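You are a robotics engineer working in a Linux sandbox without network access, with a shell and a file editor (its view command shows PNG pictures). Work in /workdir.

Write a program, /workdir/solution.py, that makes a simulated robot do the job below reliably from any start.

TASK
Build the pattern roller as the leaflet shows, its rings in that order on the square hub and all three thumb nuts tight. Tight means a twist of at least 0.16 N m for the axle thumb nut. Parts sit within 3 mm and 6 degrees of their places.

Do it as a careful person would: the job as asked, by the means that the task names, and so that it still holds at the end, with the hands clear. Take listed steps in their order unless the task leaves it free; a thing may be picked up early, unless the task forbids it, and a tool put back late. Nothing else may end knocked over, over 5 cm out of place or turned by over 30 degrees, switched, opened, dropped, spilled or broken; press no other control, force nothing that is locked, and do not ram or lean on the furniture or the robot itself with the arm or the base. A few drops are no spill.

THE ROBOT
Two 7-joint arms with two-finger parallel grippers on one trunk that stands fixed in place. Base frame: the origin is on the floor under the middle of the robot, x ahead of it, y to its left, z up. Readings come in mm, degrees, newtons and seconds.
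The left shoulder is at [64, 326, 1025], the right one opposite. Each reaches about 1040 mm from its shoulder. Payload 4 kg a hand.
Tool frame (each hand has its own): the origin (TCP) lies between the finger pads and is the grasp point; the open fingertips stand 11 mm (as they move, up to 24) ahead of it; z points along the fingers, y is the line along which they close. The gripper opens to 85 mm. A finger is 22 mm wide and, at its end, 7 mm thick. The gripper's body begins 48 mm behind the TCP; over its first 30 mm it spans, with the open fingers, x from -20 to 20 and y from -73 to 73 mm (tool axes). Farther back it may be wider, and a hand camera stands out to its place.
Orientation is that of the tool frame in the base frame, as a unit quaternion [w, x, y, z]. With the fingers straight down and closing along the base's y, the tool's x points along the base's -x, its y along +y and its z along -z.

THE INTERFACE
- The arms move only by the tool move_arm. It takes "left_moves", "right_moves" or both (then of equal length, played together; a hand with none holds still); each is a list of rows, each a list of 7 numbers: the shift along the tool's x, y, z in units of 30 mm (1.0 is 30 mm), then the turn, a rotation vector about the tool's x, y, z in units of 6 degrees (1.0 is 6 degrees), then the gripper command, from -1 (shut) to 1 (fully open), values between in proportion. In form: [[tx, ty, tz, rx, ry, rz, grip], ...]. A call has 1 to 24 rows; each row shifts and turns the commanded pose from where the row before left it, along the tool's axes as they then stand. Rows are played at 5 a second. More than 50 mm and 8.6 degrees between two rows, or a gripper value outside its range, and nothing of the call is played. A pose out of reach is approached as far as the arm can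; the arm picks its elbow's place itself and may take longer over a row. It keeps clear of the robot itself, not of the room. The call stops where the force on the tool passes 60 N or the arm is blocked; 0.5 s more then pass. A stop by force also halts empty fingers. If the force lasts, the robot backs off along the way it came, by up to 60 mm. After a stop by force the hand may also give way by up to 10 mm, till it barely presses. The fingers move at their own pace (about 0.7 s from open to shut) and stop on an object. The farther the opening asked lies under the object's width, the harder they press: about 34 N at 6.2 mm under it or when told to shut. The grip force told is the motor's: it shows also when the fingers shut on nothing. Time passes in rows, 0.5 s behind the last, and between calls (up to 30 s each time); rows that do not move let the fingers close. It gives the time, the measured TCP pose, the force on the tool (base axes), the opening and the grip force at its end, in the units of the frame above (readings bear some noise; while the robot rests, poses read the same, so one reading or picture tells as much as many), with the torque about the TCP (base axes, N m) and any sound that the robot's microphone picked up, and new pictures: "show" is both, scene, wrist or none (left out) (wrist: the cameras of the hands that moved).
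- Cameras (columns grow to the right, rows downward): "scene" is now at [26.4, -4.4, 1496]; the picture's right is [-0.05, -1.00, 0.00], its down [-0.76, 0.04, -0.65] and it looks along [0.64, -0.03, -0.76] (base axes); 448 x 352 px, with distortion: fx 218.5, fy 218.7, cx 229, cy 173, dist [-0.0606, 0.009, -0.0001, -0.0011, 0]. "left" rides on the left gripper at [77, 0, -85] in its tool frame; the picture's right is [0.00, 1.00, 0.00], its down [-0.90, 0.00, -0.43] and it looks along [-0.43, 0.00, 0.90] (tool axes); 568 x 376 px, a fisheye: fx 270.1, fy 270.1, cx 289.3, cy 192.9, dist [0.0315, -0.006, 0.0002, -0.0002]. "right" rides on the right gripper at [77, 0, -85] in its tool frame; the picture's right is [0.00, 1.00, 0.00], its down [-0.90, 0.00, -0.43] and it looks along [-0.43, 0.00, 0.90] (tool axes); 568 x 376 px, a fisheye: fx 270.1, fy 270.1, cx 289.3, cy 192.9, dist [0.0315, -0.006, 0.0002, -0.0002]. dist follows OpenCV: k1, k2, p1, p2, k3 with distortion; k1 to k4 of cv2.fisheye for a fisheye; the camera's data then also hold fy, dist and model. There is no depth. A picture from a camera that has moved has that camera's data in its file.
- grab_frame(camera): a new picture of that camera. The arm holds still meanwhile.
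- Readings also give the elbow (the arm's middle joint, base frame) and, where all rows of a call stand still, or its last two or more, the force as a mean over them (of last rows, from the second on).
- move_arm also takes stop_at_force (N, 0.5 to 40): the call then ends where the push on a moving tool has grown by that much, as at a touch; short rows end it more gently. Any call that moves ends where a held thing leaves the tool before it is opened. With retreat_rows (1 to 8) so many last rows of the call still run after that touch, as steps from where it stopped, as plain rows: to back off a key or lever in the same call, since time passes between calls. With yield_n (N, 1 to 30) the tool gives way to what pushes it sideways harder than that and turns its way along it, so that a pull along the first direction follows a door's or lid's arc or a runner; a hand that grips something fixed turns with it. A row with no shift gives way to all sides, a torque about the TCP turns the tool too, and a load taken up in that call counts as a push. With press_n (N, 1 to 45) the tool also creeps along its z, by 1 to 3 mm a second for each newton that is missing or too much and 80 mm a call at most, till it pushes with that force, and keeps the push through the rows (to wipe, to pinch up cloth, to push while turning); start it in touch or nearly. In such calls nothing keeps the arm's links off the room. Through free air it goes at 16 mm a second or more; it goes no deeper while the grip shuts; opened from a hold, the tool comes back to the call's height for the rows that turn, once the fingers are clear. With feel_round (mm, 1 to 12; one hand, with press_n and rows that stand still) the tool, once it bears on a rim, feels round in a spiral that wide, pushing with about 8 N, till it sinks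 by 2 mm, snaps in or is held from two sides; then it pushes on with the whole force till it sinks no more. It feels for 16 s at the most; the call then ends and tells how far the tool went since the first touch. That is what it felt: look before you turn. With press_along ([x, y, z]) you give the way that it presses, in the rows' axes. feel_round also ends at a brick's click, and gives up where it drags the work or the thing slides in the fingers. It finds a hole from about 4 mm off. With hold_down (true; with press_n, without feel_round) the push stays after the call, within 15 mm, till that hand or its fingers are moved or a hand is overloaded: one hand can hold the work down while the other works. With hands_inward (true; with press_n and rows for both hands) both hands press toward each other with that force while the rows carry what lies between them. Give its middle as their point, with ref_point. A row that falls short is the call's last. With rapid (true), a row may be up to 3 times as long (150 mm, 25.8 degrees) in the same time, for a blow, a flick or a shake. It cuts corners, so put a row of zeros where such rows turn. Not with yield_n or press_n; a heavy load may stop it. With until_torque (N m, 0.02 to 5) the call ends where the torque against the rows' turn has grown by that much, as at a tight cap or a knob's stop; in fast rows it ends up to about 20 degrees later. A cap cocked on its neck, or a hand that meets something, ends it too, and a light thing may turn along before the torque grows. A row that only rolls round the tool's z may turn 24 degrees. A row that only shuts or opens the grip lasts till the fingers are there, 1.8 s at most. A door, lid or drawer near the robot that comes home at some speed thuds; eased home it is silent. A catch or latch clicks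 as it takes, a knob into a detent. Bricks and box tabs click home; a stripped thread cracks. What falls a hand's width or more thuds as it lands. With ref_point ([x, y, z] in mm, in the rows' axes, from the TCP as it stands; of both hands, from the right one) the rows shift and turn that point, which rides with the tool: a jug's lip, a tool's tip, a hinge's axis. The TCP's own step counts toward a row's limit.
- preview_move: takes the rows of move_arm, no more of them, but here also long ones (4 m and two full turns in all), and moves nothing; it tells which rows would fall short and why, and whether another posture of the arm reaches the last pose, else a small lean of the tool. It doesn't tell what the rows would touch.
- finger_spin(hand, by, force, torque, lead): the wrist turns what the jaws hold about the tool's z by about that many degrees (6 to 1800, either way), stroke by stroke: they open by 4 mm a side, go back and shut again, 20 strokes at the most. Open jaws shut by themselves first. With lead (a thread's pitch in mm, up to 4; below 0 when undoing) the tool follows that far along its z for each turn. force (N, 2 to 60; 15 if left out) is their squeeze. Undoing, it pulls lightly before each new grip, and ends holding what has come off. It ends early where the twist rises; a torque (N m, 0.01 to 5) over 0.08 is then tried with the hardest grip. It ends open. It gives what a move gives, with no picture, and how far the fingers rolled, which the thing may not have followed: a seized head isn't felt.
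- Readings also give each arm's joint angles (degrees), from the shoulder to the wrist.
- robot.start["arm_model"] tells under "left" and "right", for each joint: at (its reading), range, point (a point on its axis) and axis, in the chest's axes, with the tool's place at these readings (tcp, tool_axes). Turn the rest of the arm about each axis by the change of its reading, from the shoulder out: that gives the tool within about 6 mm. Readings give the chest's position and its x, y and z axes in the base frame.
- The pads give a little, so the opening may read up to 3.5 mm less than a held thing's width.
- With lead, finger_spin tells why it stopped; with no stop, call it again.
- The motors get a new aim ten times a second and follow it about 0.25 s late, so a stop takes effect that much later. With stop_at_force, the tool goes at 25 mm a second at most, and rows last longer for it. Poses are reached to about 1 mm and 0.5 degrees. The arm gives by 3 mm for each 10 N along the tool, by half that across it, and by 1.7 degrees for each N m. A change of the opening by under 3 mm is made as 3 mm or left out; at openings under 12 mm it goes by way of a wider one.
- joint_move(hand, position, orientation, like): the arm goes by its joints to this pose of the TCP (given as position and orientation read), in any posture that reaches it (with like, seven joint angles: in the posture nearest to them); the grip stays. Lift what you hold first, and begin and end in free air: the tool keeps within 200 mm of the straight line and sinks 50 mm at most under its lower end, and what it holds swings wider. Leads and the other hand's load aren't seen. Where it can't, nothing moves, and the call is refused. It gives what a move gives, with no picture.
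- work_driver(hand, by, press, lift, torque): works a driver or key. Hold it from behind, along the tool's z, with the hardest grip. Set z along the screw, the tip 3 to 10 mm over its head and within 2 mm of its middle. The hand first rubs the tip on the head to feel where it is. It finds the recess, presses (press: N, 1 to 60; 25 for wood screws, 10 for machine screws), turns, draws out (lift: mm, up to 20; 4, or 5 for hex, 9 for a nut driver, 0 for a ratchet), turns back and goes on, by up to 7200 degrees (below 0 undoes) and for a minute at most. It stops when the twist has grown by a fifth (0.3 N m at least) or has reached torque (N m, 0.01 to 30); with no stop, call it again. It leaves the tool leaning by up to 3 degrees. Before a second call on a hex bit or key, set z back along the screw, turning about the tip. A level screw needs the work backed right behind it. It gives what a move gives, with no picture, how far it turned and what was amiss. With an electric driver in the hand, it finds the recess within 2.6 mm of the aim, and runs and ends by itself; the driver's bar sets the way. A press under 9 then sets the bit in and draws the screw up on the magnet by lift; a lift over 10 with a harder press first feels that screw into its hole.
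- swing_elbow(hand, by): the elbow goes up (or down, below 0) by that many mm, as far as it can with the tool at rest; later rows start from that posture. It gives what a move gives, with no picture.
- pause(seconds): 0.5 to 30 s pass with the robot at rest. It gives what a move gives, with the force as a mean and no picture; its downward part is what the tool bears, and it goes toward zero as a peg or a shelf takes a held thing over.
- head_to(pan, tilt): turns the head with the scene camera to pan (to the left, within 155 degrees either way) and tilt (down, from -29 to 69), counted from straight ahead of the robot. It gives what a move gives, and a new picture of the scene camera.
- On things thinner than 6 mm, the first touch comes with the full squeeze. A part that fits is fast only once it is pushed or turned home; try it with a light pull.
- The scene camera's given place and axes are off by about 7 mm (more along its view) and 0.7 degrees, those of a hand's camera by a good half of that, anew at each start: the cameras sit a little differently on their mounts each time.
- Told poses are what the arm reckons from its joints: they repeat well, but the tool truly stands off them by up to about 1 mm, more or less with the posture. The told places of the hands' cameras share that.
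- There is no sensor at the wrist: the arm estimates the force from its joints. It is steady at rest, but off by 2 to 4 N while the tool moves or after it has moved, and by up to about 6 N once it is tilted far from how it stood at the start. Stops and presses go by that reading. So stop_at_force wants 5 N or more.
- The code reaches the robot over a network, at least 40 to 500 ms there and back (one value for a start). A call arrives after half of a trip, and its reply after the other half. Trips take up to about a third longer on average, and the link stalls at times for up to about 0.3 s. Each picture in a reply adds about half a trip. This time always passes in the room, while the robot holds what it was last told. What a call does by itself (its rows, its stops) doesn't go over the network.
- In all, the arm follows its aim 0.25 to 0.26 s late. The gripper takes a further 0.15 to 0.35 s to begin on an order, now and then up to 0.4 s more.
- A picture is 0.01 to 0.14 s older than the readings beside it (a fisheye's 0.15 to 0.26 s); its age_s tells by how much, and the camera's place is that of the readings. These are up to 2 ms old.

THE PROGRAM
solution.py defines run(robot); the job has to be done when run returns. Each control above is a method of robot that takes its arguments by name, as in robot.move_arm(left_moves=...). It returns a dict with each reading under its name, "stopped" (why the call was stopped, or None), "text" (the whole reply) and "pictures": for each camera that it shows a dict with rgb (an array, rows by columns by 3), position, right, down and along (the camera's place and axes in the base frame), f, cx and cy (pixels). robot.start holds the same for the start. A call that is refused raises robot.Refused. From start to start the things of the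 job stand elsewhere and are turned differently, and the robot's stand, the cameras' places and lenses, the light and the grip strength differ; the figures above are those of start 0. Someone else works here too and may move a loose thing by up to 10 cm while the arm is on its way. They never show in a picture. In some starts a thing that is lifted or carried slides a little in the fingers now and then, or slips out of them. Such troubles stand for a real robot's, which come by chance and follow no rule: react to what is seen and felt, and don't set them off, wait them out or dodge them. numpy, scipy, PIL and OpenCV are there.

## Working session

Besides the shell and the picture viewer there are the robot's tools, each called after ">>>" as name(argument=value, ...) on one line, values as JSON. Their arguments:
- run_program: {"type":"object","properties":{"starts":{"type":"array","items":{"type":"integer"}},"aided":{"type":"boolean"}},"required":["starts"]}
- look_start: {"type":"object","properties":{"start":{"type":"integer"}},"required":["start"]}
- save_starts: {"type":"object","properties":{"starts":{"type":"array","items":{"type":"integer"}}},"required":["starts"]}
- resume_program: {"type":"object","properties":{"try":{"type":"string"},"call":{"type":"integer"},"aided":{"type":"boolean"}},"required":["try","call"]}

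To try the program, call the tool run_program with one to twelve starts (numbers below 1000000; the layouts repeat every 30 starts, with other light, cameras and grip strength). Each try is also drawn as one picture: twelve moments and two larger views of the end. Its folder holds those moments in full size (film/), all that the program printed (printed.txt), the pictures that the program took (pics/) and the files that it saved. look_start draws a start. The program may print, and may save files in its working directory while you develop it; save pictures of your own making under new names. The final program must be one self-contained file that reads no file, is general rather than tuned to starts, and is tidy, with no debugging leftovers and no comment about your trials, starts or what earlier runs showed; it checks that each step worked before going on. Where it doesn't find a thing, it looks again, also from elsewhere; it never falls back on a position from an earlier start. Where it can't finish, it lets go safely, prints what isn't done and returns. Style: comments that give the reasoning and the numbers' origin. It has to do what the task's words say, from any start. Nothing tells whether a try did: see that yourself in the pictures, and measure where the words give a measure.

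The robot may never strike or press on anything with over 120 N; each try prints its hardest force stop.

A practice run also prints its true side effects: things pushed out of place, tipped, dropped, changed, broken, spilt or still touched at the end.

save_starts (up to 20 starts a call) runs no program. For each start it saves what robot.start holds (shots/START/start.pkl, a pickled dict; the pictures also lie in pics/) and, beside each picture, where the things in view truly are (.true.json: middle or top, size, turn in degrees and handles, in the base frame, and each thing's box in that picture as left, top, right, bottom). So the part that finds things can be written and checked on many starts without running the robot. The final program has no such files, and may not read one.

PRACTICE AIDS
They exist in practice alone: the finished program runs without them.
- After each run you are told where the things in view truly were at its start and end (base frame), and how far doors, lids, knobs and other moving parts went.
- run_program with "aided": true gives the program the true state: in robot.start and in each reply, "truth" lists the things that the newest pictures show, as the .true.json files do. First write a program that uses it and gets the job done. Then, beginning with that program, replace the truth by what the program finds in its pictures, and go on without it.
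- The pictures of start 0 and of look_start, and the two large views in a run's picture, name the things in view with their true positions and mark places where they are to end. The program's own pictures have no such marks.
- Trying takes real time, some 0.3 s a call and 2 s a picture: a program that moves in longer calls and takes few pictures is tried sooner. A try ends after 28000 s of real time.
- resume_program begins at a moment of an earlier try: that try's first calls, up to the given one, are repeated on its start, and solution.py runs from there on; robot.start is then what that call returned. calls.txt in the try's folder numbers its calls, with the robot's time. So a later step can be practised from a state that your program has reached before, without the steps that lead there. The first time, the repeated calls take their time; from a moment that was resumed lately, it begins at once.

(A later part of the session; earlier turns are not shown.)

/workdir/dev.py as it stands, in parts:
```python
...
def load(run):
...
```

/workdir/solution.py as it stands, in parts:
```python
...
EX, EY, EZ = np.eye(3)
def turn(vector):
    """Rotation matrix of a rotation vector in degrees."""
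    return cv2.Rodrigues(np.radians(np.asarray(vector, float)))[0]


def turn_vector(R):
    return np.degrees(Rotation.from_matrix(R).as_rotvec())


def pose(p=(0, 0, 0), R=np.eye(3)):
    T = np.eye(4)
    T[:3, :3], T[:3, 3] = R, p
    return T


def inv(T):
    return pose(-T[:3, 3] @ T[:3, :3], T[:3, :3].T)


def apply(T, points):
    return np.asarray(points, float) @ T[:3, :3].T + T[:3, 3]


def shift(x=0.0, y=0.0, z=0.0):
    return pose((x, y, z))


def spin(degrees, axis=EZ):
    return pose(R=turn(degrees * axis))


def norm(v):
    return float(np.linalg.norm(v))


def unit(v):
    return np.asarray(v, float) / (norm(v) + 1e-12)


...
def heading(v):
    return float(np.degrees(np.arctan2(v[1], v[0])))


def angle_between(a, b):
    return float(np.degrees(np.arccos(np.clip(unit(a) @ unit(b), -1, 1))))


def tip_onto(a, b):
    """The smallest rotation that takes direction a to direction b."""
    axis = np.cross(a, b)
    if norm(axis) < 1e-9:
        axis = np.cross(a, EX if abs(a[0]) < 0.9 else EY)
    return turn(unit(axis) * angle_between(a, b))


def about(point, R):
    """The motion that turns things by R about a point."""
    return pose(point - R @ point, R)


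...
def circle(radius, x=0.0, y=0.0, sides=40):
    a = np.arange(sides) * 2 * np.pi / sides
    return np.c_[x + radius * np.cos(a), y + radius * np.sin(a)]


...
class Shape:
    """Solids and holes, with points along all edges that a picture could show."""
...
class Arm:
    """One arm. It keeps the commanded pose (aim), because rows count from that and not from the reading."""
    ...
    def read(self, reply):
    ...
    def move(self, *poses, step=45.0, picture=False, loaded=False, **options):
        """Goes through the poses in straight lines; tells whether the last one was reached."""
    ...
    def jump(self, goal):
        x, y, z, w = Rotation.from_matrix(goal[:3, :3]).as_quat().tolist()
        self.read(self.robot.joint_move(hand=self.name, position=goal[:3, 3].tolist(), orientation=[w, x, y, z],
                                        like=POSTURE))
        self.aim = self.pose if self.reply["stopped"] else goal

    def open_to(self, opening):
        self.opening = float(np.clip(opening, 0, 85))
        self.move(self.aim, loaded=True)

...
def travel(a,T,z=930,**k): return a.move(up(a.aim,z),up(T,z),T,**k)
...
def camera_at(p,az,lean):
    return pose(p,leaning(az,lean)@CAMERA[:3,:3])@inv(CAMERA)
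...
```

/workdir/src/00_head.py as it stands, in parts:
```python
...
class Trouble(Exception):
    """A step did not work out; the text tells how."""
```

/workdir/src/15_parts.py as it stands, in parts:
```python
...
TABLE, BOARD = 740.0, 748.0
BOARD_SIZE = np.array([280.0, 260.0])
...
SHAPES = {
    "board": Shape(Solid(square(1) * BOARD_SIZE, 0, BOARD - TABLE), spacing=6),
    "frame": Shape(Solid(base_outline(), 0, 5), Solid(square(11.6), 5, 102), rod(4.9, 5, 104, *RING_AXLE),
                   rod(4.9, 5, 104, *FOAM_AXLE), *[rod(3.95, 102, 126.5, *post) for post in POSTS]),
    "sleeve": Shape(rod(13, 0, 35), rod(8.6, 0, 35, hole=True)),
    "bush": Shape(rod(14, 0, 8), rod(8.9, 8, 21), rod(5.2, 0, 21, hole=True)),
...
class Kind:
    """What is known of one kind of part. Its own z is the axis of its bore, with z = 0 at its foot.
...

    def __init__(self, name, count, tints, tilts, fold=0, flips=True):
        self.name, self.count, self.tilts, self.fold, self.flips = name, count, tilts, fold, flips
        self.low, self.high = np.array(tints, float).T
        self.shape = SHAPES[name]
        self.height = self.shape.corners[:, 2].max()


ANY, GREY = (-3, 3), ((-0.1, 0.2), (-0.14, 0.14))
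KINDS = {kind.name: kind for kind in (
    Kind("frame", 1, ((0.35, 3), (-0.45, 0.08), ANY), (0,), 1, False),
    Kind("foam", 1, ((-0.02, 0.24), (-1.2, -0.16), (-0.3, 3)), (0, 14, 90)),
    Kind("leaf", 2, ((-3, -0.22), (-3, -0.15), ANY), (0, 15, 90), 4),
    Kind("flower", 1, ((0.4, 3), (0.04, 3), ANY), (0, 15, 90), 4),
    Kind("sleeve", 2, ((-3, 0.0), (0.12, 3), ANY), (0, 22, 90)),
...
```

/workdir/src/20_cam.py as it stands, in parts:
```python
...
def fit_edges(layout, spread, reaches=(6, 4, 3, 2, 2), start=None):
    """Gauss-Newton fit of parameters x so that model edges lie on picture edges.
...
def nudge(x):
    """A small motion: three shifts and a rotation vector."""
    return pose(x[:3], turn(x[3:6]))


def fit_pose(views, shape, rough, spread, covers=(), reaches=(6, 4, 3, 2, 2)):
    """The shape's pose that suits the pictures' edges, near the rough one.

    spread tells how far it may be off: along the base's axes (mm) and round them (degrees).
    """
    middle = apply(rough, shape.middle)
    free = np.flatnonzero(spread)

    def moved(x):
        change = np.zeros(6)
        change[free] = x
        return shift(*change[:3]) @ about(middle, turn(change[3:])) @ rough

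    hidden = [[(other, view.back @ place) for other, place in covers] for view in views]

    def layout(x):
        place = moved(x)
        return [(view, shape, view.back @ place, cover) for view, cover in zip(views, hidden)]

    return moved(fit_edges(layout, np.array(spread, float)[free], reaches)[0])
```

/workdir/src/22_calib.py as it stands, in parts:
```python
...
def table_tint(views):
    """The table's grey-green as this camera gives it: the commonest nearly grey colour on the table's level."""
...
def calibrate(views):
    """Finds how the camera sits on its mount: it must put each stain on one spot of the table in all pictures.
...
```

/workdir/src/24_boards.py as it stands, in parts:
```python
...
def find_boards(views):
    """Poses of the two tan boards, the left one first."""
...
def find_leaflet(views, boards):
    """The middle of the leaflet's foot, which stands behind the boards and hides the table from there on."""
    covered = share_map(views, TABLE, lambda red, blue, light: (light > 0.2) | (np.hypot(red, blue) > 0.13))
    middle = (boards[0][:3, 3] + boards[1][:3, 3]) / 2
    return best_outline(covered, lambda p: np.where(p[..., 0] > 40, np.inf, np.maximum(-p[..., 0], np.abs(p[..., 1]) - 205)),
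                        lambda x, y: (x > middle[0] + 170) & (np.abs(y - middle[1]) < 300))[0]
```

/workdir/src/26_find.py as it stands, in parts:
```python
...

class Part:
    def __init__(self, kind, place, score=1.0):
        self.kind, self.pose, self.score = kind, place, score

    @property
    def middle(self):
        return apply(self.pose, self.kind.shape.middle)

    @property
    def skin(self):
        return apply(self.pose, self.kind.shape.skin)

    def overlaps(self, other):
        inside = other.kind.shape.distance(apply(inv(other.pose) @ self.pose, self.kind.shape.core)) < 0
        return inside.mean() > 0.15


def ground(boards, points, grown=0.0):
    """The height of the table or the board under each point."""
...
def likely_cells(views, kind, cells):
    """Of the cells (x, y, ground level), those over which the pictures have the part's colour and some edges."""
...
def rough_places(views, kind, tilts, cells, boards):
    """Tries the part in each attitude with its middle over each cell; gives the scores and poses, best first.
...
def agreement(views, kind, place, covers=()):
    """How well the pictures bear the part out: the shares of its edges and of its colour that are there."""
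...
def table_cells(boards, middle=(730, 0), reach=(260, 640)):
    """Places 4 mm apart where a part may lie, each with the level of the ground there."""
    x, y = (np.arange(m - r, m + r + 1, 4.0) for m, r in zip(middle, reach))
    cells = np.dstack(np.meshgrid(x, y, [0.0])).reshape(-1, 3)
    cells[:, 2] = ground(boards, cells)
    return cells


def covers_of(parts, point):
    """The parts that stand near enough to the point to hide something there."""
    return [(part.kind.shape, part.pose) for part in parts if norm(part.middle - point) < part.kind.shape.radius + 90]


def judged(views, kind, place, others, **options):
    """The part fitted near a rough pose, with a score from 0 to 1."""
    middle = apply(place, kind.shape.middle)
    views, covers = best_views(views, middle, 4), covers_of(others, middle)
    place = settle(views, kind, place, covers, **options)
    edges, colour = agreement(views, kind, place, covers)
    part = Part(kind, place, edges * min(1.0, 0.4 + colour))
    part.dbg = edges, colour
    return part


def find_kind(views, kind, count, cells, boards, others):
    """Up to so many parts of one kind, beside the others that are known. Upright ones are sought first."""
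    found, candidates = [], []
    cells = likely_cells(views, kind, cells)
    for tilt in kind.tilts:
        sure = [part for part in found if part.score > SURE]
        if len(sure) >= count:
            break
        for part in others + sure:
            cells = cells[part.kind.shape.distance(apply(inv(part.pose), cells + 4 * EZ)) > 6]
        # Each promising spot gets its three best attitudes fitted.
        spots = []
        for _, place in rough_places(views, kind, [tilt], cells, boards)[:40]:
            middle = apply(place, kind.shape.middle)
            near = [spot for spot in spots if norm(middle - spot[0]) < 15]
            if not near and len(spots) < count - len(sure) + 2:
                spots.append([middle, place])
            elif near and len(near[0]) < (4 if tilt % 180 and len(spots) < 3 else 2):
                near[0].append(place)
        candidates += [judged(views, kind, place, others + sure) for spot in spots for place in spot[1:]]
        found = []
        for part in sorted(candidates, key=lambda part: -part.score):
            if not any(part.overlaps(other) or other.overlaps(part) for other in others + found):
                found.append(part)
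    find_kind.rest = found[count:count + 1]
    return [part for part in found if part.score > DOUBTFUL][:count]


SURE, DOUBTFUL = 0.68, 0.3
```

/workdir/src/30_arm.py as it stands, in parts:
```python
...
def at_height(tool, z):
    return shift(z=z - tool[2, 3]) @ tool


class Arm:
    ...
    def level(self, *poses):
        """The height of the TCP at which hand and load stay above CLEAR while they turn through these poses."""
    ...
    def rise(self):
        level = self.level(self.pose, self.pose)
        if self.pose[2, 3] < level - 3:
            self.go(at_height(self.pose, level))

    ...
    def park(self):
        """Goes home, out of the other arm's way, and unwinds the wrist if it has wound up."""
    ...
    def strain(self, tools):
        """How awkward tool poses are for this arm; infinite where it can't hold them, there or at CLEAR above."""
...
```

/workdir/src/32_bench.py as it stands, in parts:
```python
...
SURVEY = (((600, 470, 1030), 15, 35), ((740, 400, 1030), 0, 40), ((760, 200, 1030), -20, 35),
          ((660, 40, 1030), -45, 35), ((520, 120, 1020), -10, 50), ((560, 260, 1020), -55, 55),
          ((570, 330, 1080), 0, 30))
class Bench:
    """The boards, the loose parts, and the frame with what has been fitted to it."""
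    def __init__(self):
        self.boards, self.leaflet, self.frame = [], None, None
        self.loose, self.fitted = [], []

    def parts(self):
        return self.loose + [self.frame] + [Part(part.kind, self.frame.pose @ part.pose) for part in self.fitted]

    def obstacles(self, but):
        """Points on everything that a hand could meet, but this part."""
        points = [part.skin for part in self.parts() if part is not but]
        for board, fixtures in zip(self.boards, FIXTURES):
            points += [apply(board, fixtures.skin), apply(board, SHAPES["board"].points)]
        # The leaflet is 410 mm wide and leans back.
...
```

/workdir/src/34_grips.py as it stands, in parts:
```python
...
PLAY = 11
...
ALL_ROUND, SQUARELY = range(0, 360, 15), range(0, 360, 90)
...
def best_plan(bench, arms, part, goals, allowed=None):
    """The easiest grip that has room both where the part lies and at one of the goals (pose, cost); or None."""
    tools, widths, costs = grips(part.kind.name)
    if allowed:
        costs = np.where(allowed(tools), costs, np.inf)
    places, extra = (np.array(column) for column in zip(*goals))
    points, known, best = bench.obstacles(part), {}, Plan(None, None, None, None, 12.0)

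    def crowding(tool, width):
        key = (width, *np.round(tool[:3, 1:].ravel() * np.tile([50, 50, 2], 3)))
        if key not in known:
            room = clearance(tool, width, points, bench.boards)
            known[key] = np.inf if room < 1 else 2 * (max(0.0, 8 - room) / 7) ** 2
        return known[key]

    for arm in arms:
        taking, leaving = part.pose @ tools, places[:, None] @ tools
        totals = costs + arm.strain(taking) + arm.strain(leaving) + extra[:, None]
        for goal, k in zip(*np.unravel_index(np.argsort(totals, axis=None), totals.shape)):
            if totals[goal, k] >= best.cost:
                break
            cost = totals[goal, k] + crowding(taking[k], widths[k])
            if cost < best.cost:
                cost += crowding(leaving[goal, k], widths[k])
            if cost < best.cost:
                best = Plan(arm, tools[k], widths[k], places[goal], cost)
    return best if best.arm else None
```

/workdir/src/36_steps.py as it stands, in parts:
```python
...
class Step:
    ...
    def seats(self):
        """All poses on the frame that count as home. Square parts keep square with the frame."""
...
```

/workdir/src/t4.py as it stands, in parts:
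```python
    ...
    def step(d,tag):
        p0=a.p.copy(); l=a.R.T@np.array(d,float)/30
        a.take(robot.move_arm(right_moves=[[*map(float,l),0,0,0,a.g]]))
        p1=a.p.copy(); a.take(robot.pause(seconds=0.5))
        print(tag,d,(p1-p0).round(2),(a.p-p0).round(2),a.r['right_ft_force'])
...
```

```bash
cd /workdir && python3 - <<'E'
s=open('src/20_cam.py').read()
a=s.index('def fit_pose')
s=s[:a]+'''def fit_pose(views, shape, rough, spread, covers=(), reaches=(6, 4, 3, 2, 2), axes=None):
    """The shape's pose that suits the pictures' edges, near the rough one.

    spread tells how far it may be off: along three axes (mm) and round them (degrees). These are
    the axes of the given pose, or else the base's through the shape's middle.
    """
    axes = pose(apply(rough, shape.middle)) if axes is None else axes
    free = np.flatnonzero(spread)

    def moved(x):
        change = np.zeros(6)
        change[free] = x
        return axes @ nudge(change) @ inv(axes) @ rough

    hidden = [[(other, view.back @ place) for other, place in covers] for view in views]

    def layout(x):
        place = moved(x)
        return [(view, shape, view.back @ place, cover) for view, cover in zip(views, hidden)]

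    return moved(fit_edges(layout, np.array(spread, float)[free], reaches)[0])
'''
open('src/20_cam.py','w').write(s)
s=open('src/15_parts.py').read()
s=s.replace('''    def __init__(self, name, count, tints, tilts, fold=0, flips=True):''','''    def __init__(self, name, count, tints, tilts, fold=0, flips=True, shape=None):''').replace("self.shape = SHAPES[name]","self.shape = shape or SHAPES[name]")
open('src/15_parts.py','w').write(s)
s=open('src/26_find.py').read()
s=s.replace('''def covers_of(''','''def score_of(views, kind, place, covers=()):
    """From 0 to 1: right poses get 0.6 or more, wrong ones seldom over 0.5."""
    edges, colour = agreement(views, kind, place, covers)
    return edges * min(1.0, 0.4 + colour)


def covers_of(''')
s=s.replace('''    edges, colour = agreement(views, kind, place, covers)
    part = Part(kind, place, edges * min(1.0, 0.4 + colour))
    part.dbg = edges, colour
    return part
''','''    return Part(kind, place, score_of(views, kind, place, covers))
''').replace("    find_kind.rest = found[count:count + 1]\n","")
s=s.replace('''

SURE, DOUBTFUL = 0.68, 0.3
''','').replace('''class Part:''','''SURE, DOUBTFUL = 0.68, 0.48


class Part:''')
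s+='''

def laid_flat(part, boards):
    """Takes the fit's small errors of height and tilt out of a part that plainly stands or lies on level ground."""
    shape, axis = part.kind.shape, part.pose[:3, 2]
    levels = ground(boards, apply(part.pose, shape.corners))
    tilt = angle_between(axis, EZ)
    aim = np.sign(axis[2]) * EZ if abs(tilt - 90) > 45 else unit(axis * [1, 1, 0])
    may_lie = part.kind.name not in ("hub", "bush", "handle")
    if np.ptp(levels) == 0 and angle_between(axis, aim) < 5 and (aim[2] or may_lie):
        place = about(part.middle, tip_onto(axis, aim)) @ part.pose
        drop = levels[0] - apply(place, shape.corners)[:, 2].min()
        return shift(z=drop * (abs(drop) < 1.8)) @ place
    return part.pose
'''
open('src/26_find.py','w').write(s)
s=open('src/32_bench.py').read()
s=s.replace('''        self.loose, self.fitted = [], []
''','''        self.loose, self.fitted = [], []
        self.built = KINDS["frame"]
        self.failed_grips = []

    def add(self, part):
        """Notes a part as fitted (its pose is on the frame), and makes one shape of all that is built."""
        self.fitted.append(part)
        solids = [solid.moved(part.pose) for part in self.fitted for solid in part.kind.shape.solids]
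        self.built = Kind("frame", 1, (ANY,) * 3, (0,), 1, False, Shape(*SHAPES["frame"].solids, *solids))
''')
s+='''
    def room_map(self, but):
        """For each cell of the table's map: how far it is from the nearest thing that stands higher than a board."""
        points = self.obstacles(but)
        cells = np.round(points[points[:, 2] > BOARD + 2, :2] - MAP_CORNER).astype(int)
        cells = cells[np.all((cells >= 0) & (cells < MAP_SIZE), 1)]
        free = np.ones(MAP_SIZE, np.uint8)
        free[cells[:, 0], cells[:, 1]] = 0
        return cv2.distanceTransform(free, cv2.DIST_L2, 5)

    def resting_places(self, part, turns, spots, outline, room_wanted):
        """Goals (pose, cost) for setting a part down: each turn over each spot (x, y, cost) that is level and free.

        outline holds the points, in the part's frame, that need the room.
        """
        shape, room_map, goals = part.kind.shape, self.room_map(part), []
        # The table ends 38 mm before the boards do; things are set down 20 mm or more from that edge.
        edge = (self.boards[0][0, 3] + self.boards[1][0, 3] - BOARD_SIZE[0]) / 2 - 18
        for x, y, cost in spots:
            for R in turns:
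                place = pose([x, y, 0] - R @ shape.middle, R)
                feet = apply(place, shape.corners)
                levels = [ground(self.boards, feet, grown) for grown in (-8, 8)]
                cells = np.round(apply(place, outline)[:, :2] - MAP_CORNER).astype(int)
                room = room_map[tuple(np.clip(cells, 0, np.array(MAP_SIZE) - 1).T)].min()
                if np.ptp(levels) == 0 and room > 12 and feet[:, 0].min() > edge:
                    goals.append((shift(z=levels[0][0] - feet[:, 2].min()) @ place,
                                  cost + 3 * max(0.0, 1 - room / room_wanted) ** 2))
        return goals
'''
open('src/32_bench.py','w').write(s)
s=open('src/34_grips.py').read()
s=s.replace('''        totals = costs + arm.strain(taking)''','''        again = sum(3.0 * (np.abs(taking - tool)[:, :3] < [0.4, 0.4, 0.4, 15]).all((1, 2)) for tool in bench.failed_grips)
        totals = costs + again + arm.strain(taking)''')
open('src/34_grips.py','w').write(s)
E
cat > src/40_job.py <<'E'


# ---------------------------------------------------------------- handling the parts

def ahead_of(tool):
    """The level direction toward which the hand's camera side faces."""
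    return unit(np.cross(EZ, tool[:3, 1]))


def distance_between(a, b, kind):
    """How far two poses of a part are apart: at its middle (mm) and in their turn (degrees)."""
    turned = norm(turn_vector(a[:3, :3].T @ b[:3, :3])) if kind.fold else angle_between(a[:3, 2], b[:3, 2])
    return norm(apply(a, kind.shape.middle) - apply(b, kind.shape.middle)), turned


class Handler:
    """Looks for parts, takes them up and sets them down."""

    def __init__(self, robot):
        self.robot, self.bench = robot, Bench()
        self.arms = [Arm(robot, "left"), Arm(robot, "right")]

    def note(self, *words):
        print(f"{max(arm.reply['time_s'] for arm in self.arms):.0f}", *words)

    def use(self, arm):
        """Sends the other arm home before this one moves."""
        for other in self.arms:
            if other is not arm and norm(other.pose[:2, 3] - other.home[:2, 3]) > 40:
                other.park()

    def survey(self, arm, raised=0.0):
        self.use(arm)
        arm.opening, views = 85.0, []
        arm.park()
        for (x, y, z), azimuth, lean in SURVEY:
            arm.move(camera_at((x, y * arm.side, z + raised), azimuth * arm.side, lean), picture=True)
            views.append(arm.view())
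        return views

    def first_look(self):
        """Calibrates both hand cameras on the table's stains, and finds all that stands on it."""
        bench, views = self.bench, []
        for arm in self.arms:
            arm.jump(arm.home)
        for arm in self.arms:
            own = self.survey(arm)
            arm.white = table_tint(own)
            for view in own:
                view.white = arm.white
            arm.mount = calibrate(own)
            views += own
        bench.boards = find_boards(views)
        bench.leaflet = find_leaflet(views, bench.boards)
        self.take_stock(views)

    def look_again(self, raised=0.0):
        self.take_stock([view for arm in self.arms for view in self.survey(arm, raised)])

    def take_stock(self, views):
        """Finds the frame and the loose parts anew; those that still lie where they did need no search."""
        bench, cells = self.bench, table_cells(self.bench.boards)
        places = [bench.frame.pose] if bench.frame else []
        frame = [judged(views, bench.built, place, bench.loose) for place in places]
        if not frame or frame[0].score < DOUBTFUL:
            spots = likely_cells(views, KINDS["frame"], cells)
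            frame += [judged(views, bench.built, place, []) for _, place in
                      rough_places(views, bench.built, [0], spots, bench.boards)[:12]]
        frame = max(frame, key=lambda part: part.score, default=None)
        if not frame or frame.score < DOUBTFUL:
            raise Trouble("the frame wasn't found")
        bench.frame = Part(KINDS["frame"], frame.pose)
        before, bench.loose = bench.loose, []
        for part in before:
            now = judged(views, part.kind, part.pose, [other for other in before + bench.parts() if other is not part][:0] + bench.parts())
            if now.score > SURE and not any(now.overlaps(other) for other in bench.parts()):
                bench.loose.append(now)
        for kind in KINDS.values():
            missing = kind.count - sum(part.kind is kind for part in bench.parts())
            if missing > 0:
                bench.loose += find_kind(views, kind, missing, cells, bench.boards, bench.parts())
        self.note("stock", f"{frame.score:.2f}", *[f"{p.kind.name[:3]}{p.score * 100:.0f}" for p in bench.loose])

    def check(self, part, views):
        """Fits a part that rests to close pictures; tells whether it is about where it was thought to be."""
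        others = [other for other in self.bench.parts() if other is not part]
        now = judged(views, part.kind, part.pose, others, spread=(4, 4, 1.5, 4, 4, 6))
        moved, turned = distance_between(now.pose, part.pose, part.kind)
        self.note(f"  look {part.kind.name} s{now.score:.2f} moved {moved:.1f} {turned:.1f}")
        if now.score < DOUBTFUL:
            raise Trouble(f"the {part.kind.name} is no longer where it was")
        part.pose = laid_flat(now, self.bench.boards)
        return moved < 4 and turned < 8

    def take(self, part, goals, allowed=None):
        """Picks the part up with a grip that suits one of the goals, and gives the plan.

        It looks twice on the way down, because the part may have been moved meanwhile.
        """
        for _ in range(4):
            plan = best_plan(self.bench, self.arms, part, goals, allowed)
            if not plan:
                raise Trouble(f"there is no room to grip the {part.kind.name}")
            arm, tool = plan.arm, part.pose @ plan.grip
            self.note(f" plan {part.kind.name} {arm.name} cost {plan.cost:.1f} at {part.middle.round()} tilt {angle_between(part.pose[:3, 2], EZ):.0f} pick {desc(tool)} put {desc(plan.goal @ plan.grip)}")
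            self.use(arm)
            arm.opening = plan.width + PLAY
            above = at_height(tool, arm.level(tool, tool))
            arm.travel(shift(*-45 * ahead_of(tool)) @ above, then=(above, tool, above), picture=True)
            views = [arm.view()]
            if not self.check(part, views):
                continue
            tool = part.pose @ plan.grip
            arm.go(at_height(tool, above[2, 3]), shift(z=35) @ tool, step=25, picture=True)
            if self.check(part, views + [arm.view()]):
                self.close_on(part, plan)
                return plan
        raise Trouble(f"the {part.kind.name} doesn't keep still")

    def close_on(self, part, plan):
        arm, tool = plan.arm, part.pose @ plan.grip
        arm.move(shift(z=25) @ tool, shift(z=5) @ tool, shift(z=2.5) @ tool, tool, stop_at_force=8)
        short = norm(arm.pose[:3, 3] - tool[:3, 3])
        if short < 3:
            arm.open_to(plan.width - 6 if part.kind.name == "foam" else 0)
        self.note(f"  grip short {short:.1f} gap {arm.gap} F{arm.force} {arm.reply['stopped'] or ''}")
        # The pads give, so the opening reads up to 3.5 mm under the width.
        if short >= 3 or not -5 < arm.gap - plan.width < 2:
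            self.bench.failed_grips.append(tool)
            arm.open_to(plan.width + PLAY)
            raise Trouble(f"the fingers didn't get round the {part.kind.name}")
        # Closing has centred the part between the pads; along them it is where it was.
        arm.load, arm.held_gap = part, arm.gap
        arm.in_hand = shift(*(inv(arm.pose) @ tool)[:3, 3] * [1, 0, 1]) @ inv(plan.grip)
        if part is not self.bench.frame:
            self.bench.loose.remove(part)
        arm.go(shift(z=15) @ arm.pose, step=6)

    def measure_in_hand(self, arm, view):
        """Fits the held part's pose. Between the pads it can only slide, and turn about their normal or its own axis."""
        kind, place = arm.load.kind, arm.pose @ arm.in_hand
        if arm.gap < arm.held_gap - 3:
            raise Trouble(f"the {kind.name} has slipped out of the fingers")
        closing = arm.pose[:3, 1]
        across = unit(np.cross(closing, place[:3, 2]))
        pads = arm.pose[:3, 3] + arm.pose[:3, 2] * 10
        axes = pose(pads, np.c_[across, closing, np.cross(across, closing)])
        spread = (2, 0.4, 2, 0.4, 3, 3 if kind.name in ("leaf", "flower", "spacer") else 0.4)
        best = Part(kind, place, -1)
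        for slid, tipped in ((0, 0), (5, 0), (0, 10), (0, -10), (5, 10), (5, -10), (10, 0), (15, 0), (0, 20), (0, -20)):
            start = shift(z=-slid) @ about(pads, turn(tipped * closing)) @ place
            fitted = fit_pose([view], kind.shape, start, spread, (), (8, 6, 4, 3, 2, 2), axes)
            best = max(best, Part(kind, fitted, score_of([view], kind, fitted)), key=lambda part: part.score)
            if best.score > 0.6:
                break
        change = inv(axes) @ best.pose @ inv(place) @ axes
        self.note(f"  hand s{best.score:.2f} {change[:3, 3]} {turn_vector(change[:3, :3])}")
        if best.score < 0.4:
            raise Trouble(f"the {kind.name} sits askew in the fingers")
        arm.in_hand = inv(arm.pose) @ best.pose

    def let_go(self, arm):
        """Opens the fingers a little and lifts the hand straight off; gives the part at the pose where it was left."""
        part, arm.load = arm.load, None
        part.pose = arm.pose @ arm.in_hand
        arm.open_to(arm.gap + PLAY)
        arm.go(shift(z=30) @ arm.pose, step=10)
        arm.rise()
        return part

    def set_down(self, arm, goal):
        tool = goal @ inv(arm.in_hand)
        arm.travel(at_height(tool, arm.level(tool, tool)), then=(tool,), picture=True)
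        self.measure_in_hand(arm, arm.view())
        tool = goal @ inv(arm.in_hand)
        arm.go(shift(z=25) @ tool, step=25)
        arm.move(*[shift(z=z) @ tool for z in (6, 4, 2, 0.5, -1)], stop_at_force=7)
        self.note(f"  down {arm.pose[:3, 3] - tool[:3, 3]} F{arm.force} {arm.reply['stopped'] or ''}")
        part = self.let_go(arm)
        part.pose = laid_flat(part, self.bench.boards)
        if part is not self.bench.frame:
            self.bench.loose.append(part)

    def spare_places(self, part, like):
        """Goals near the frame where a part can be stood up for a new grip, turned as much like a pose as may be."""
        side = np.sign(part.middle[1])
        spots = [(x, y, (np.hypot(x - 590, y - 150 * side) / 150) ** 2)
                 for x in range(530, 740, 20) for y in range(-320, 321, 20)]
        outline = part.kind.shape.corners
        turns = [turn(yaw * EZ) @ like[:3, :3] for yaw in ALL_ROUND]
        if part.kind.flips:
            turns += [R @ turn(180 * EX) for R in turns]
        best = sorted(self.bench.resting_places(part, turns[:1], spots, outline, 70), key=lambda goal: goal[1])[:4]
        spots = [(*apply(place, part.kind.shape.middle)[:2], cost) for place, cost in best]
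        return [(place, cost + (part.kind.fold == 1) * (angle_between(place[:3, 0], like[:3, 0]) / 60) ** 2)
                for place, cost in self.bench.resting_places(part, turns, spots, outline, 70)]

    def fetch(self, parts, goals, allowed=None):
        """Takes the handiest of these parts, if need be by way of standing it up elsewhere; gives the plan."""
        def cost(part):
            plan = best_plan(self.bench, self.arms, part, goals, allowed)
            return plan.cost if plan else 99 + part.middle[0]

        part = min(parts, key=cost)
        for limit in (6, 9):
            if cost(part) > limit:
                plan = self.take(part, self.spare_places(part, goals[0][0]))
                self.set_down(plan.arm, plan.goal)
        return self.take(part, goals, allowed)
E
cat > src/42_build.py <<'E'


# ---------------------------------------------------------------- building

# With the frame's axles this far to the left of straight ahead, each arm works its posts at its natural azimuth.
FRAME_HEADING = 45
# Where to try next (mm) when a part has landed on a rim instead of going over it: two rings of six and twelve.
PECKS = np.vstack([[0, 0], circle(0.9, sides=6), circle(1.8, sides=12)])


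class Builder(Handler):
    def place_frame(self):
        """Sets the frame between the boards, near enough for a vertical hand to reach all its posts."""
        bench = self.bench
        middle = (bench.boards[0][1, 3] + bench.boards[1][1, 3]) / 2
        spots = [(x, y, ((x - 585) / 40) ** 2 + (y / 60) ** 2)
                 for x in range(565, 690, 15) for y in middle + np.arange(-90, 91, 15)]
        outline = np.vstack([SHAPES["frame"].corners, apply(spin(180), SHAPES["handle"].corners)])
        goals = bench.resting_places(bench.frame, [turn(FRAME_HEADING * EZ)], spots, outline, 100)
        if not goals:
            raise Trouble("there is no free place for the frame")
        plan = self.fetch([bench.frame], sorted(goals, key=lambda goal: goal[1])[:5])
        self.set_down(plan.arm, plan.goal)

    def sight(self, arm, step, seat):
        """Looks at the held part and the frame in one picture, so that the camera's errors drop out of the aim."""
        bench = self.bench
        tool = bench.frame.pose @ seat @ inv(arm.in_hand)
        above = shift(z=THREAD_TOP + 20 - step.seat) @ tool
        # From this far back the camera sees the post past the part.
        back = 30 if step.kind.fold == 1 else step.kind.shape.corners[:, 0].max() + 12
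        arm.travel(shift(*-back * ahead_of(tool)) @ above, then=(above, tool, above), picture=True)
        view = arm.view()
        self.measure_in_hand(arm, view)
        covers = [(step.kind.shape, arm.pose @ arm.in_hand)] + covers_of(bench.loose, bench.frame.middle)
        place = fit_pose([view], bench.built.shape, bench.frame.pose, (4, 4, 0.7, 0, 0, 4), covers, (9, 6, 4, 3, 2, 2))
        score = score_of([view], bench.built, place, covers)
        self.note(f"  frame s{score:.2f} {place[:3, 3] - bench.frame.pose[:3, 3]} {heading(place[:3, 0]):.1f}")
        if score < 0.4:
            raise Trouble("the frame is no longer where it was")
        bench.frame.pose = place

    def lower(self, arm, step, seat, depth):
        """Lowers the held part over its post until its lower face is at the depth, pecking round where it lands on a rim."""
        home = self.bench.frame.pose @ seat @ inv(arm.in_hand)

        def tool(height, offset):
            return shift(*offset, height - step.seat) @ home

        def height():
            foot = apply(seat, [0, 0, 0])[2] - step.seat
            return (arm.pose @ arm.in_hand)[2, 3] - foot - self.bench.frame.pose[2, 3]

        # The last stretch before the tip already goes down, so the joints' friction lags as it will from there on.
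        arm.go(tool(THREAD_TOP + 16, (0, 0)), tool(THREAD_TOP + 6, (0, 0)), step=10)
        centre, peck, stuck = np.zeros(2), 0, np.inf
        for _ in range(40):
            offset = centre + PECKS[peck]
            # A stop takes hold a quarter of a second late: rows of 1.5 mm keep the push at a rim under 12 N.
            marks = [z for z in np.arange(height() - 1.5, depth - 2.5, -1.5)
                     if min(abs(z - gate) for gate in (*step.gates, depth)) < 4.5]
            free = arm.move(*[tool(z, offset) for z in marks + [depth - 2.5]], stop_at_force=7)
            self.note(f"  lower h{height():.1f}/{depth} off{offset} err{arm.pose[:2, 3] - home[:2, 3] - offset} F{arm.force} M{arm.torque} {'' if free else arm.reply['stopped'][:30]}")
            if arm.gap < arm.held_gap - 3:
                raise Trouble(f"the {step.kind.name} has slipped out of the fingers")
            if height() < depth + 1.8:
                return
            if height() < stuck - 4:
                centre, peck, stuck = offset, 0, height()
            peck += 1
            if peck == len(PECKS):
                break
            arm.move(tool(stuck + 4, offset), tool(stuck + 4, centre + PECKS[peck]))
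        raise Trouble(f"the {step.kind.name} doesn't go down its post")

    def fit(self, step):
        bench = self.bench
        parts = [part for part in bench.loose if part.kind is step.kind]
        if not parts:
            raise Trouble(f"the {step.kind.name} wasn't found")
        plan = self.fetch(parts, [(bench.frame.pose @ seat, 0.0) for seat in step.seats()],
                          (lambda tools: np.abs(tools[:, 2, 2]) > 0.999) if step.kind.name == "nut" else None)
        arm, seat = plan.arm, inv(bench.frame.pose) @ plan.goal
        self.sight(arm, step, seat)
        self.lower(arm, step, seat, step.seat)
        self.let_go(arm)
        bench.add(Part(step.kind, seat))
E
cat > src/dev_tail.py <<'E'

import pickle,os,traceback
np.set_printoptions(precision=1,suppress=True,linewidth=200)
def desc(T): return f"az{heading(np.cross(EZ,T[:3,1])):.0f}/l{angle_between(T[:3,2],-EZ):.0f}"
class Log:
    def __init__(s,robot):
        s._r=robot; s.start=robot.start; s.Refused=robot.Refused; s.log=[]
    def __getattr__(s,n):
        f=getattr(s._r,n)
        def g(**k):
            r=f(**k); s.log.append((n,k,r)); return r
        return g
    def mark(s,t): s.log.append(('mark',t,None))
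    def save(s): pickle.dump((s.start,s.log),open('log.pkl','wb'))
def dump(j,tag):
    b=j.bench; P=lambda L:[(p.kind.name,p.pose.copy()) for p in L]
    j.robot.mark(('state',tag,max(a.reply['time_s'] for a in j.arms),dict(boards=b.boards,leaflet=b.leaflet,frame=b.frame.pose.copy(),loose=P(b.loose),fitted=P(b.fitted),
        arms=[(a.mount,a.white,a.opening,a.in_hand,a.load and a.load.kind.name) for a in j.arms])))
def restore(j,run,tag):
    S=[k[3] for n,k,r in pickle.load(open(f'/workdir/runs/{run}/log.pkl','rb'))[1] if n=='mark' and k[0]=='state' and k[1]==tag][-1]
    b=j.bench; b.boards,b.leaflet,b.frame=S['boards'],S['leaflet'],Part(KINDS['frame'],S['frame']); b.loose=[Part(KINDS[n],p) for n,p in S['loose']]
    b.fitted=[Part(KINDS[n],p) for n,p in S['fitted']]
    if b.fitted: b.add(b.fitted.pop())
    for a,(m,w,o,h,l) in zip(j.arms,S['arms']):
        a.mount,a.white,a.opening,a.in_hand,a.load=m,w,o,h,l and Part(KINDS[l],np.eye(4)); a.held_gap=a.gap
def brief(a,tag=''):
    r=a.reply
    print(f"{tag} t={r['time_s']} p={a.pose[:3,3]} F={a.force} M={np.round(a.torque*1000)} gap={a.gap}",r['stopped'] or '', ' | '.join(l for l in r['text'].split('\n') if not l.startswith(('time_s','left','right','chest','head','stopped'))))
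def run(robot):
    import sys
    robot=Log(robot); out=sys.stdout; sys.stdout=open('notes.txt','w')
    try: main(robot)
    except Exception: print(traceback.format_exc()[-900:])
    finally:
        robot.save(); sys.stdout.close(); sys.stdout=out; print(''.join(open('notes.txt').readlines()[-TAIL:]))
E
cat > src/t9.py <<'E'
TAIL=3
def main(robot):
    j=Builder(robot); j.first_look(); dump(j,'look'); j.place_frame()
    for k,st in enumerate(STEPS[:13]):
        dump(j,k); j.note('STEP',k,st)
        for attempt in range(2):
            try: j.fit(st); break
            except Trouble as t:
                j.note('TROUBLE',t)
                if any(a.load for a in j.arms): return
                j.look_again()
        else: return
    dump(j,13)
E
cat > mk.sh <<'E'
#!/bin/sh
cat src/[0-9]*.py src/$1.py src/dev_tail.py > solution.py; python3 -m pyflakes solution.py 2>/dev/null; python3 -c "import ast;ast.parse(open('solution.py').read())"
E
./mk.sh t9; python3 -m pyflakes --version; sed -i 's/ for other in before + bench.parts() if other is not part\]\[:0\] + bench.parts())/XX/; s/\[otherXX/bench.parts())/' src/40_job.py; grep -n "now = judged" src/40_job.py; ./mk.sh t9
```

```text
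75:            now = judged(views, part.kind, part.pose, bench.parts())
87:        now = judged(views, part.kind, part.pose, others, spread=(4, 4, 1.5, 4, 4, 6))
python3.13: No module named pyflakes
```

>>> run_program(starts=[1,2])

```text
start 1: the program ran to its end; ended at 166 s after 62 calls; force stops 0; side effects: pr bush0 is still touched; picture: runs/012_start1/film.png
truly, at the start (base frame, mm): pattern roller frame middle [700.0, 52.0, 803.0], turned 7.0 degrees; square hub middle [800.0, 354.0, 798.0], turned -13.0 degrees; leaf ring middle [583.0, 450.0, 760.0], turned -92.0 degrees; ring spacer middle [681.0, 322.0, 752.0], turned 99.0 degrees; flower ring middle [806.0, 268.0, 762.0], turned 160.0 degrees; ring spacer middle [677.0, 241.0, 752.0], turned 139.0 degrees; leaf ring middle [675.0, 446.0, 760.0], turned -92.0 degrees; flanged bush middle [530.0, 347.0, 756.0], turned 24.0 degrees; foam feed sleeve middle [775.0, 443.0, 790.0], turned -92.0 degrees; flanged bush middle [579.0, 277.0, 760.0], turned -92.0 degrees; tie sleeve middle [541.0, -257.0, 765.0], turned 130.0 degrees; tie sleeve middle [816.0, -85.0, 757.0], turned -68.0 degrees; roller handle middle [763.0, -310.0, 763.0], turned -47.0 degrees; top plate middle [734.0, -155.0, 759.0], turned -90.0 degrees; axle thumb nut middle [639.0, -338.0, 755.0], turned 110.0 degrees; axle thumb nut middle [620.0, -264.0, 755.0], turned 90.0 degrees
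truly, at the end (base frame, mm): pattern roller frame middle [564.0, 11.0, 803.0], turned -44.0 degrees; square hub middle [800.0, 354.0, 798.0], turned -13.0 degrees; leaf ring middle [583.0, 450.0, 760.0], turned -92.0 degrees; ring spacer middle [681.0, 322.0, 752.0], turned 99.0 degrees; flower ring middle [806.0, 268.0, 762.0], turned 160.0 degrees; ring spacer middle [677.0, 241.0, 752.0], turned 139.0 degrees; leaf ring middle [675.0, 446.0, 760.0], turned -92.0 degrees; flanged bush middle [614.0, -11.0, 894.0], turned 51.0 degrees; foam feed sleeve middle [775.0, 443.0, 790.0], turned -92.0 degrees; flanged bush middle [579.0, 277.0, 760.0], turned -92.0 degrees; tie sleeve middle [541.0, -257.0, 765.0], turned 130.0 degrees; tie sleeve middle [541.0, -13.0, 762.0], turned -30.0 degrees; roller handle middle [763.0, -310.0, 763.0], turned -47.0 degrees; top plate middle [734.0, -155.0, 759.0], turned -90.0 degrees; axle thumb nut middle [639.0, -338.0, 755.0], turned 110.0 degrees; axle thumb nut middle [620.0, -264.0, 755.0], turned 90.0 degrees
159   grip short 0.8 gap 17.7 F[-0.6 -0.4  1.9] 
166   hand s0.37 [-0.9 -0.2 -0.6] [-0.  -0.8  0. ]
166 TROUBLE the bush sits askew in the fingers

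start 2: the program ran to its end; ended at 265 s after 104 calls; force stops 0; side effects: none; picture: runs/012_start2/film.png
truly, at the start (base frame, mm): pattern roller frame middle [684.0, -17.0, 803.0], turned -168.0 degrees; square hub middle [745.0, 377.0, 798.0], turned -136.0 degrees; leaf ring middle [611.0, 395.0, 760.0], turned 88.0 degrees; ring spacer middle [587.0, 258.0, 750.0], turned 177.0 degrees; flower ring middle [857.0, 177.0, 762.0], turned -174.0 degrees; ring spacer middle [697.0, 152.0, 752.0], turned -43.0 degrees; leaf ring middle [726.0, 285.0, 760.0], turned -37.0 degrees; flanged bush middle [640.0, 278.0, 758.0], turned -91.0 degrees; foam feed sleeve middle [860.0, 387.0, 790.0], turned 166.0 degrees; flanged bush middle [639.0, 193.0, 760.0], turned -91.0 degrees; tie sleeve middle [698.0, -210.0, 765.0], turned -4.0 degrees; tie sleeve middle [732.0, -359.0, 765.0], turned -72.0 degrees; roller handle middle [853.0, -404.0, 762.0], turned -131.0 degrees; top plate middle [782.0, -271.0, 759.0], turned -93.0 degrees; axle thumb nut middle [562.0, -317.0, 752.0], turned 75.0 degrees; axle thumb nut middle [604.0, -433.0, 755.0], turned 145.0 degrees
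truly, at the end (base frame, mm): pattern roller frame middle [627.0, -11.0, 803.0], turned -45.0 degrees; square hub middle [629.0, 32.0, 795.0], turned 136.0 degrees; leaf ring middle [611.0, 395.0, 760.0], turned 88.0 degrees; ring spacer middle [587.0, 258.0, 750.0], turned 177.0 degrees; flower ring middle [857.0, 177.0, 762.0], turned -174.0 degrees; ring spacer middle [117.0, -125.0, 68.0], turned 34.0 degrees; leaf ring middle [629.0, 31.0, 761.0], turned -45.0 degrees; flanged bush middle [670.0, -9.0, 755.0], turned -47.0 degrees; foam feed sleeve middle [860.0, 387.0, 790.0], turned 166.0 degrees; flanged bush middle [639.0, 193.0, 760.0], turned -91.0 degrees; tie sleeve middle [604.0, -34.0, 762.0], turned 15.0 degrees; tie sleeve middle [732.0, -359.0, 765.0], turned -72.0 degrees; roller handle middle [853.0, -404.0, 762.0], turned -131.0 degrees; top plate middle [782.0, -271.0, 759.0], turned -93.0 degrees; axle thumb nut middle [562.0, -317.0, 752.0], turned 75.0 degrees; axle thumb nut middle [604.0, -433.0, 755.0], turned 145.0 degrees
264   hand s0.86 [-0.5  1.  -0.6] [ 0.3 -1.7  1.2]
264   frame s0.77 [0.1 0.  0.2] 45.5
265 TROUBLE the left arm was stopped: stopped in row 1 (left hand): the held thing left the tool; the commanded pose is now the measured one
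```

```bash
cd /workdir; cat runs/012_start1/notes.txt; cat runs/012_start2/notes.txt
```

```text
57 stock 0.73 foa78 lea91 lea87 flo90 sle72 sle71 pla76 han74 nut76 nut75 nut68 spa89 spa88 bus76 bus67 hub89
57  plan frame left cost 2.0 at [701.  52. 803.] tilt 0 pick az7/l24 put az-45/l24
94   look frame s0.88 moved 0.9 0.0
96   look frame s0.84 moved 1.2 0.0
100   grip short 0.5 gap 12.0 F[ 0.6 -0.1  2.2] 
105   hand s0.87 [-0.2  0.4 -1.2] [ 0.1  0.2 -0.2]
110   down [-0.2 -0.4 -1.1] F[ 1.  -0.9 -4.7] 
113 STEP 0 sleeve on the tie post at 5 mm
113  plan sleeve right cost 0.2 at [815. -86. 757.] tilt 1 pick az12/l36 put az45/l35
121   look sleeve s0.90 moved 1.2 4.8
124   look sleeve s0.89 moved 0.2 0.5
128   grip short 0.4 gap 25.2 F[0.8 0.1 1.2] 
133   hand s0.97 [0.3 0.7 1.3] [ 0.  -0.2  0. ]
133   frame s0.87 [-0.4 -0.6 -0.8] 45.4
143   lower h5.9/5 off[0. 0.] err[ 0.4 -0.2] F[-2.4 -1.1  6.1] M[-0.1  0.1  0.1] 
148 STEP 1 bush on the foam axle at 5 mm
148  plan bush right cost 0.9 at [530. 346. 756.] tilt 35 pick az64/l56 put az105/l35
152   look bush s0.77 moved 1.5 2.0
155   look bush s0.78 moved 0.9 0.9
159   grip short 0.8 gap 17.7 F[-0.6 -0.4  1.9] 
166   hand s0.37 [-0.9 -0.2 -0.6] [-0.  -0.8  0. ]
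166 TROUBLE the bush sits askew in the fingers
57 stock 0.79 foa78 lea91 lea81 flo91 sle93 sle91 pla86 han69 nut86 nut82 nut68 spa85 spa74 bus75 bus72 hub85
57  plan frame right cost 2.5 at [684. -17. 803.] tilt 0 pick az12/l24 put az135/l24
84   look frame s0.87 moved 0.2 0.3
86   look frame s0.88 moved 0.6 0.0
90   grip short 0.8 gap 12.2 F[ 1.  -1.1  1.4] 
97   hand s0.86 [-0.5  1.  -1. ] [-0.1  0.1 -0.1]
101   down [-0.1 -0.5 -1.1] F[-0.6 -0.1 -2.8] 
105 STEP 0 sleeve on the tie post at 5 mm
105  plan sleeve right cost 0.2 at [ 698. -209.  765.] tilt 1 pick az10/l45 put az30/l45
111   look sleeve s0.97 moved 1.1 0.5
113   look sleeve s0.94 moved 0.6 1.0
117   grip short 0.9 gap 25.3 F[ 1.6 -2.8  1.7] 
122   hand s0.90 [-0.1 -0.3 -0.4] [0.  0.2 0. ]
122   frame s0.82 [ 1.1 -0.1 -0.4] 45.3
131   lower h5.1/5 off[0. 0.] err[0.4 0.4] F[ 1.8 -0.5  3.1] M[0.2 0.2 0.3] 
135 STEP 1 bush on the foam axle at 5 mm
135  plan bush right cost 0.9 at [639. 278. 759.] tilt 1 pick az45/l46 put az90/l45
142   look bush s0.79 moved 1.7 0.9
144   look bush s0.79 moved 0.9 0.2
148   grip short 1.2 gap 17.6 F[ 1.1 -2.2  0.7] 
154   hand s0.46 [-0.2  0.2  0.6] [ 0.   0.6 -0. ]
154   frame s0.85 [ 0.3  0.4 -0.7] 45.6
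164   lower h6.6/5 off[0. 0.] err[ 0.1 -0.2] F[ 1.7 -0.5  3.9] M[-0.3  0.2  0.3] stopped in row 19 (right hand)
168 STEP 2 hub on the ring axle at 5 mm
168  plan hub left cost 0.3 at [743. 377. 798.] tilt 0 pick az45/l35 put az-44/l35
188   look hub s0.95 moved 0.9 0.9
190   look hub s0.91 moved 0.5 0.3
194   grip short 0.2 gap 19.8 F[0.9 1.3 1.2] 
200   hand s0.74 [-0.4  0.3  0.1] [-0.   0.2  0. ]
200   frame s0.77 [-0.5 -0.5 -0.6] 45.6
210   lower h6.9/5 off[0. 0.] err[-0.1  0.4] F[-2.6  1.8  5.5] M[-0.3 -0.  -0.2] 
213   lower h6.5/5 off[0.9 0. ] err[0.4 0.4] F[-3.4  1.   5.2] M[-0.3 -0.  -0.2] 
217 STEP 3 leaf on the ring axle at 9 mm
217  plan leaf left cost 0.3 at [724. 285. 760.] tilt 0 pick az-22/l45 put az-29/l45
221   look leaf s0.92 moved 0.5 0.8
224   look leaf s0.91 moved 0.3 1.1
228   grip short 0.8 gap 54.1 F[-0.6  0.3 -0.3] 
233   hand s0.69 [-0.1  1.1 -1.1] [-0.  -0.4 -0.7]
233   frame s0.83 [ 0.2 -0.8 -0.2] 45.3
244   lower h9.6/9 off[0. 0.] err[-0.4 -1. ] F[-1.2  0.4  0.9] M[-0.1 -0.1 -0.1] stopped in row 19 (left hand):
248 STEP 4 spacer on the ring axle at 33 mm
248  plan spacer left cost 1.7 at [696. 152. 752.] tilt 1 pick az-43/l35 put az-45/l35
252   look spacer s0.92 moved 0.8 1.6
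255   look spacer s0.87 moved 0.7 2.9
259   grip short 0.6 gap 43.2 F[-0.8 -0.8 -0.4] 
264   hand s0.86 [-0.5  1.  -0.6] [ 0.3 -1.7  1.2]
264   frame s0.77 [0.1 0.  0.2] 45.5
265 TROUBLE the left arm was stopped: stopped in row 1 (left hand): the held thing left the tool; the commanded pose is now the measured one
```

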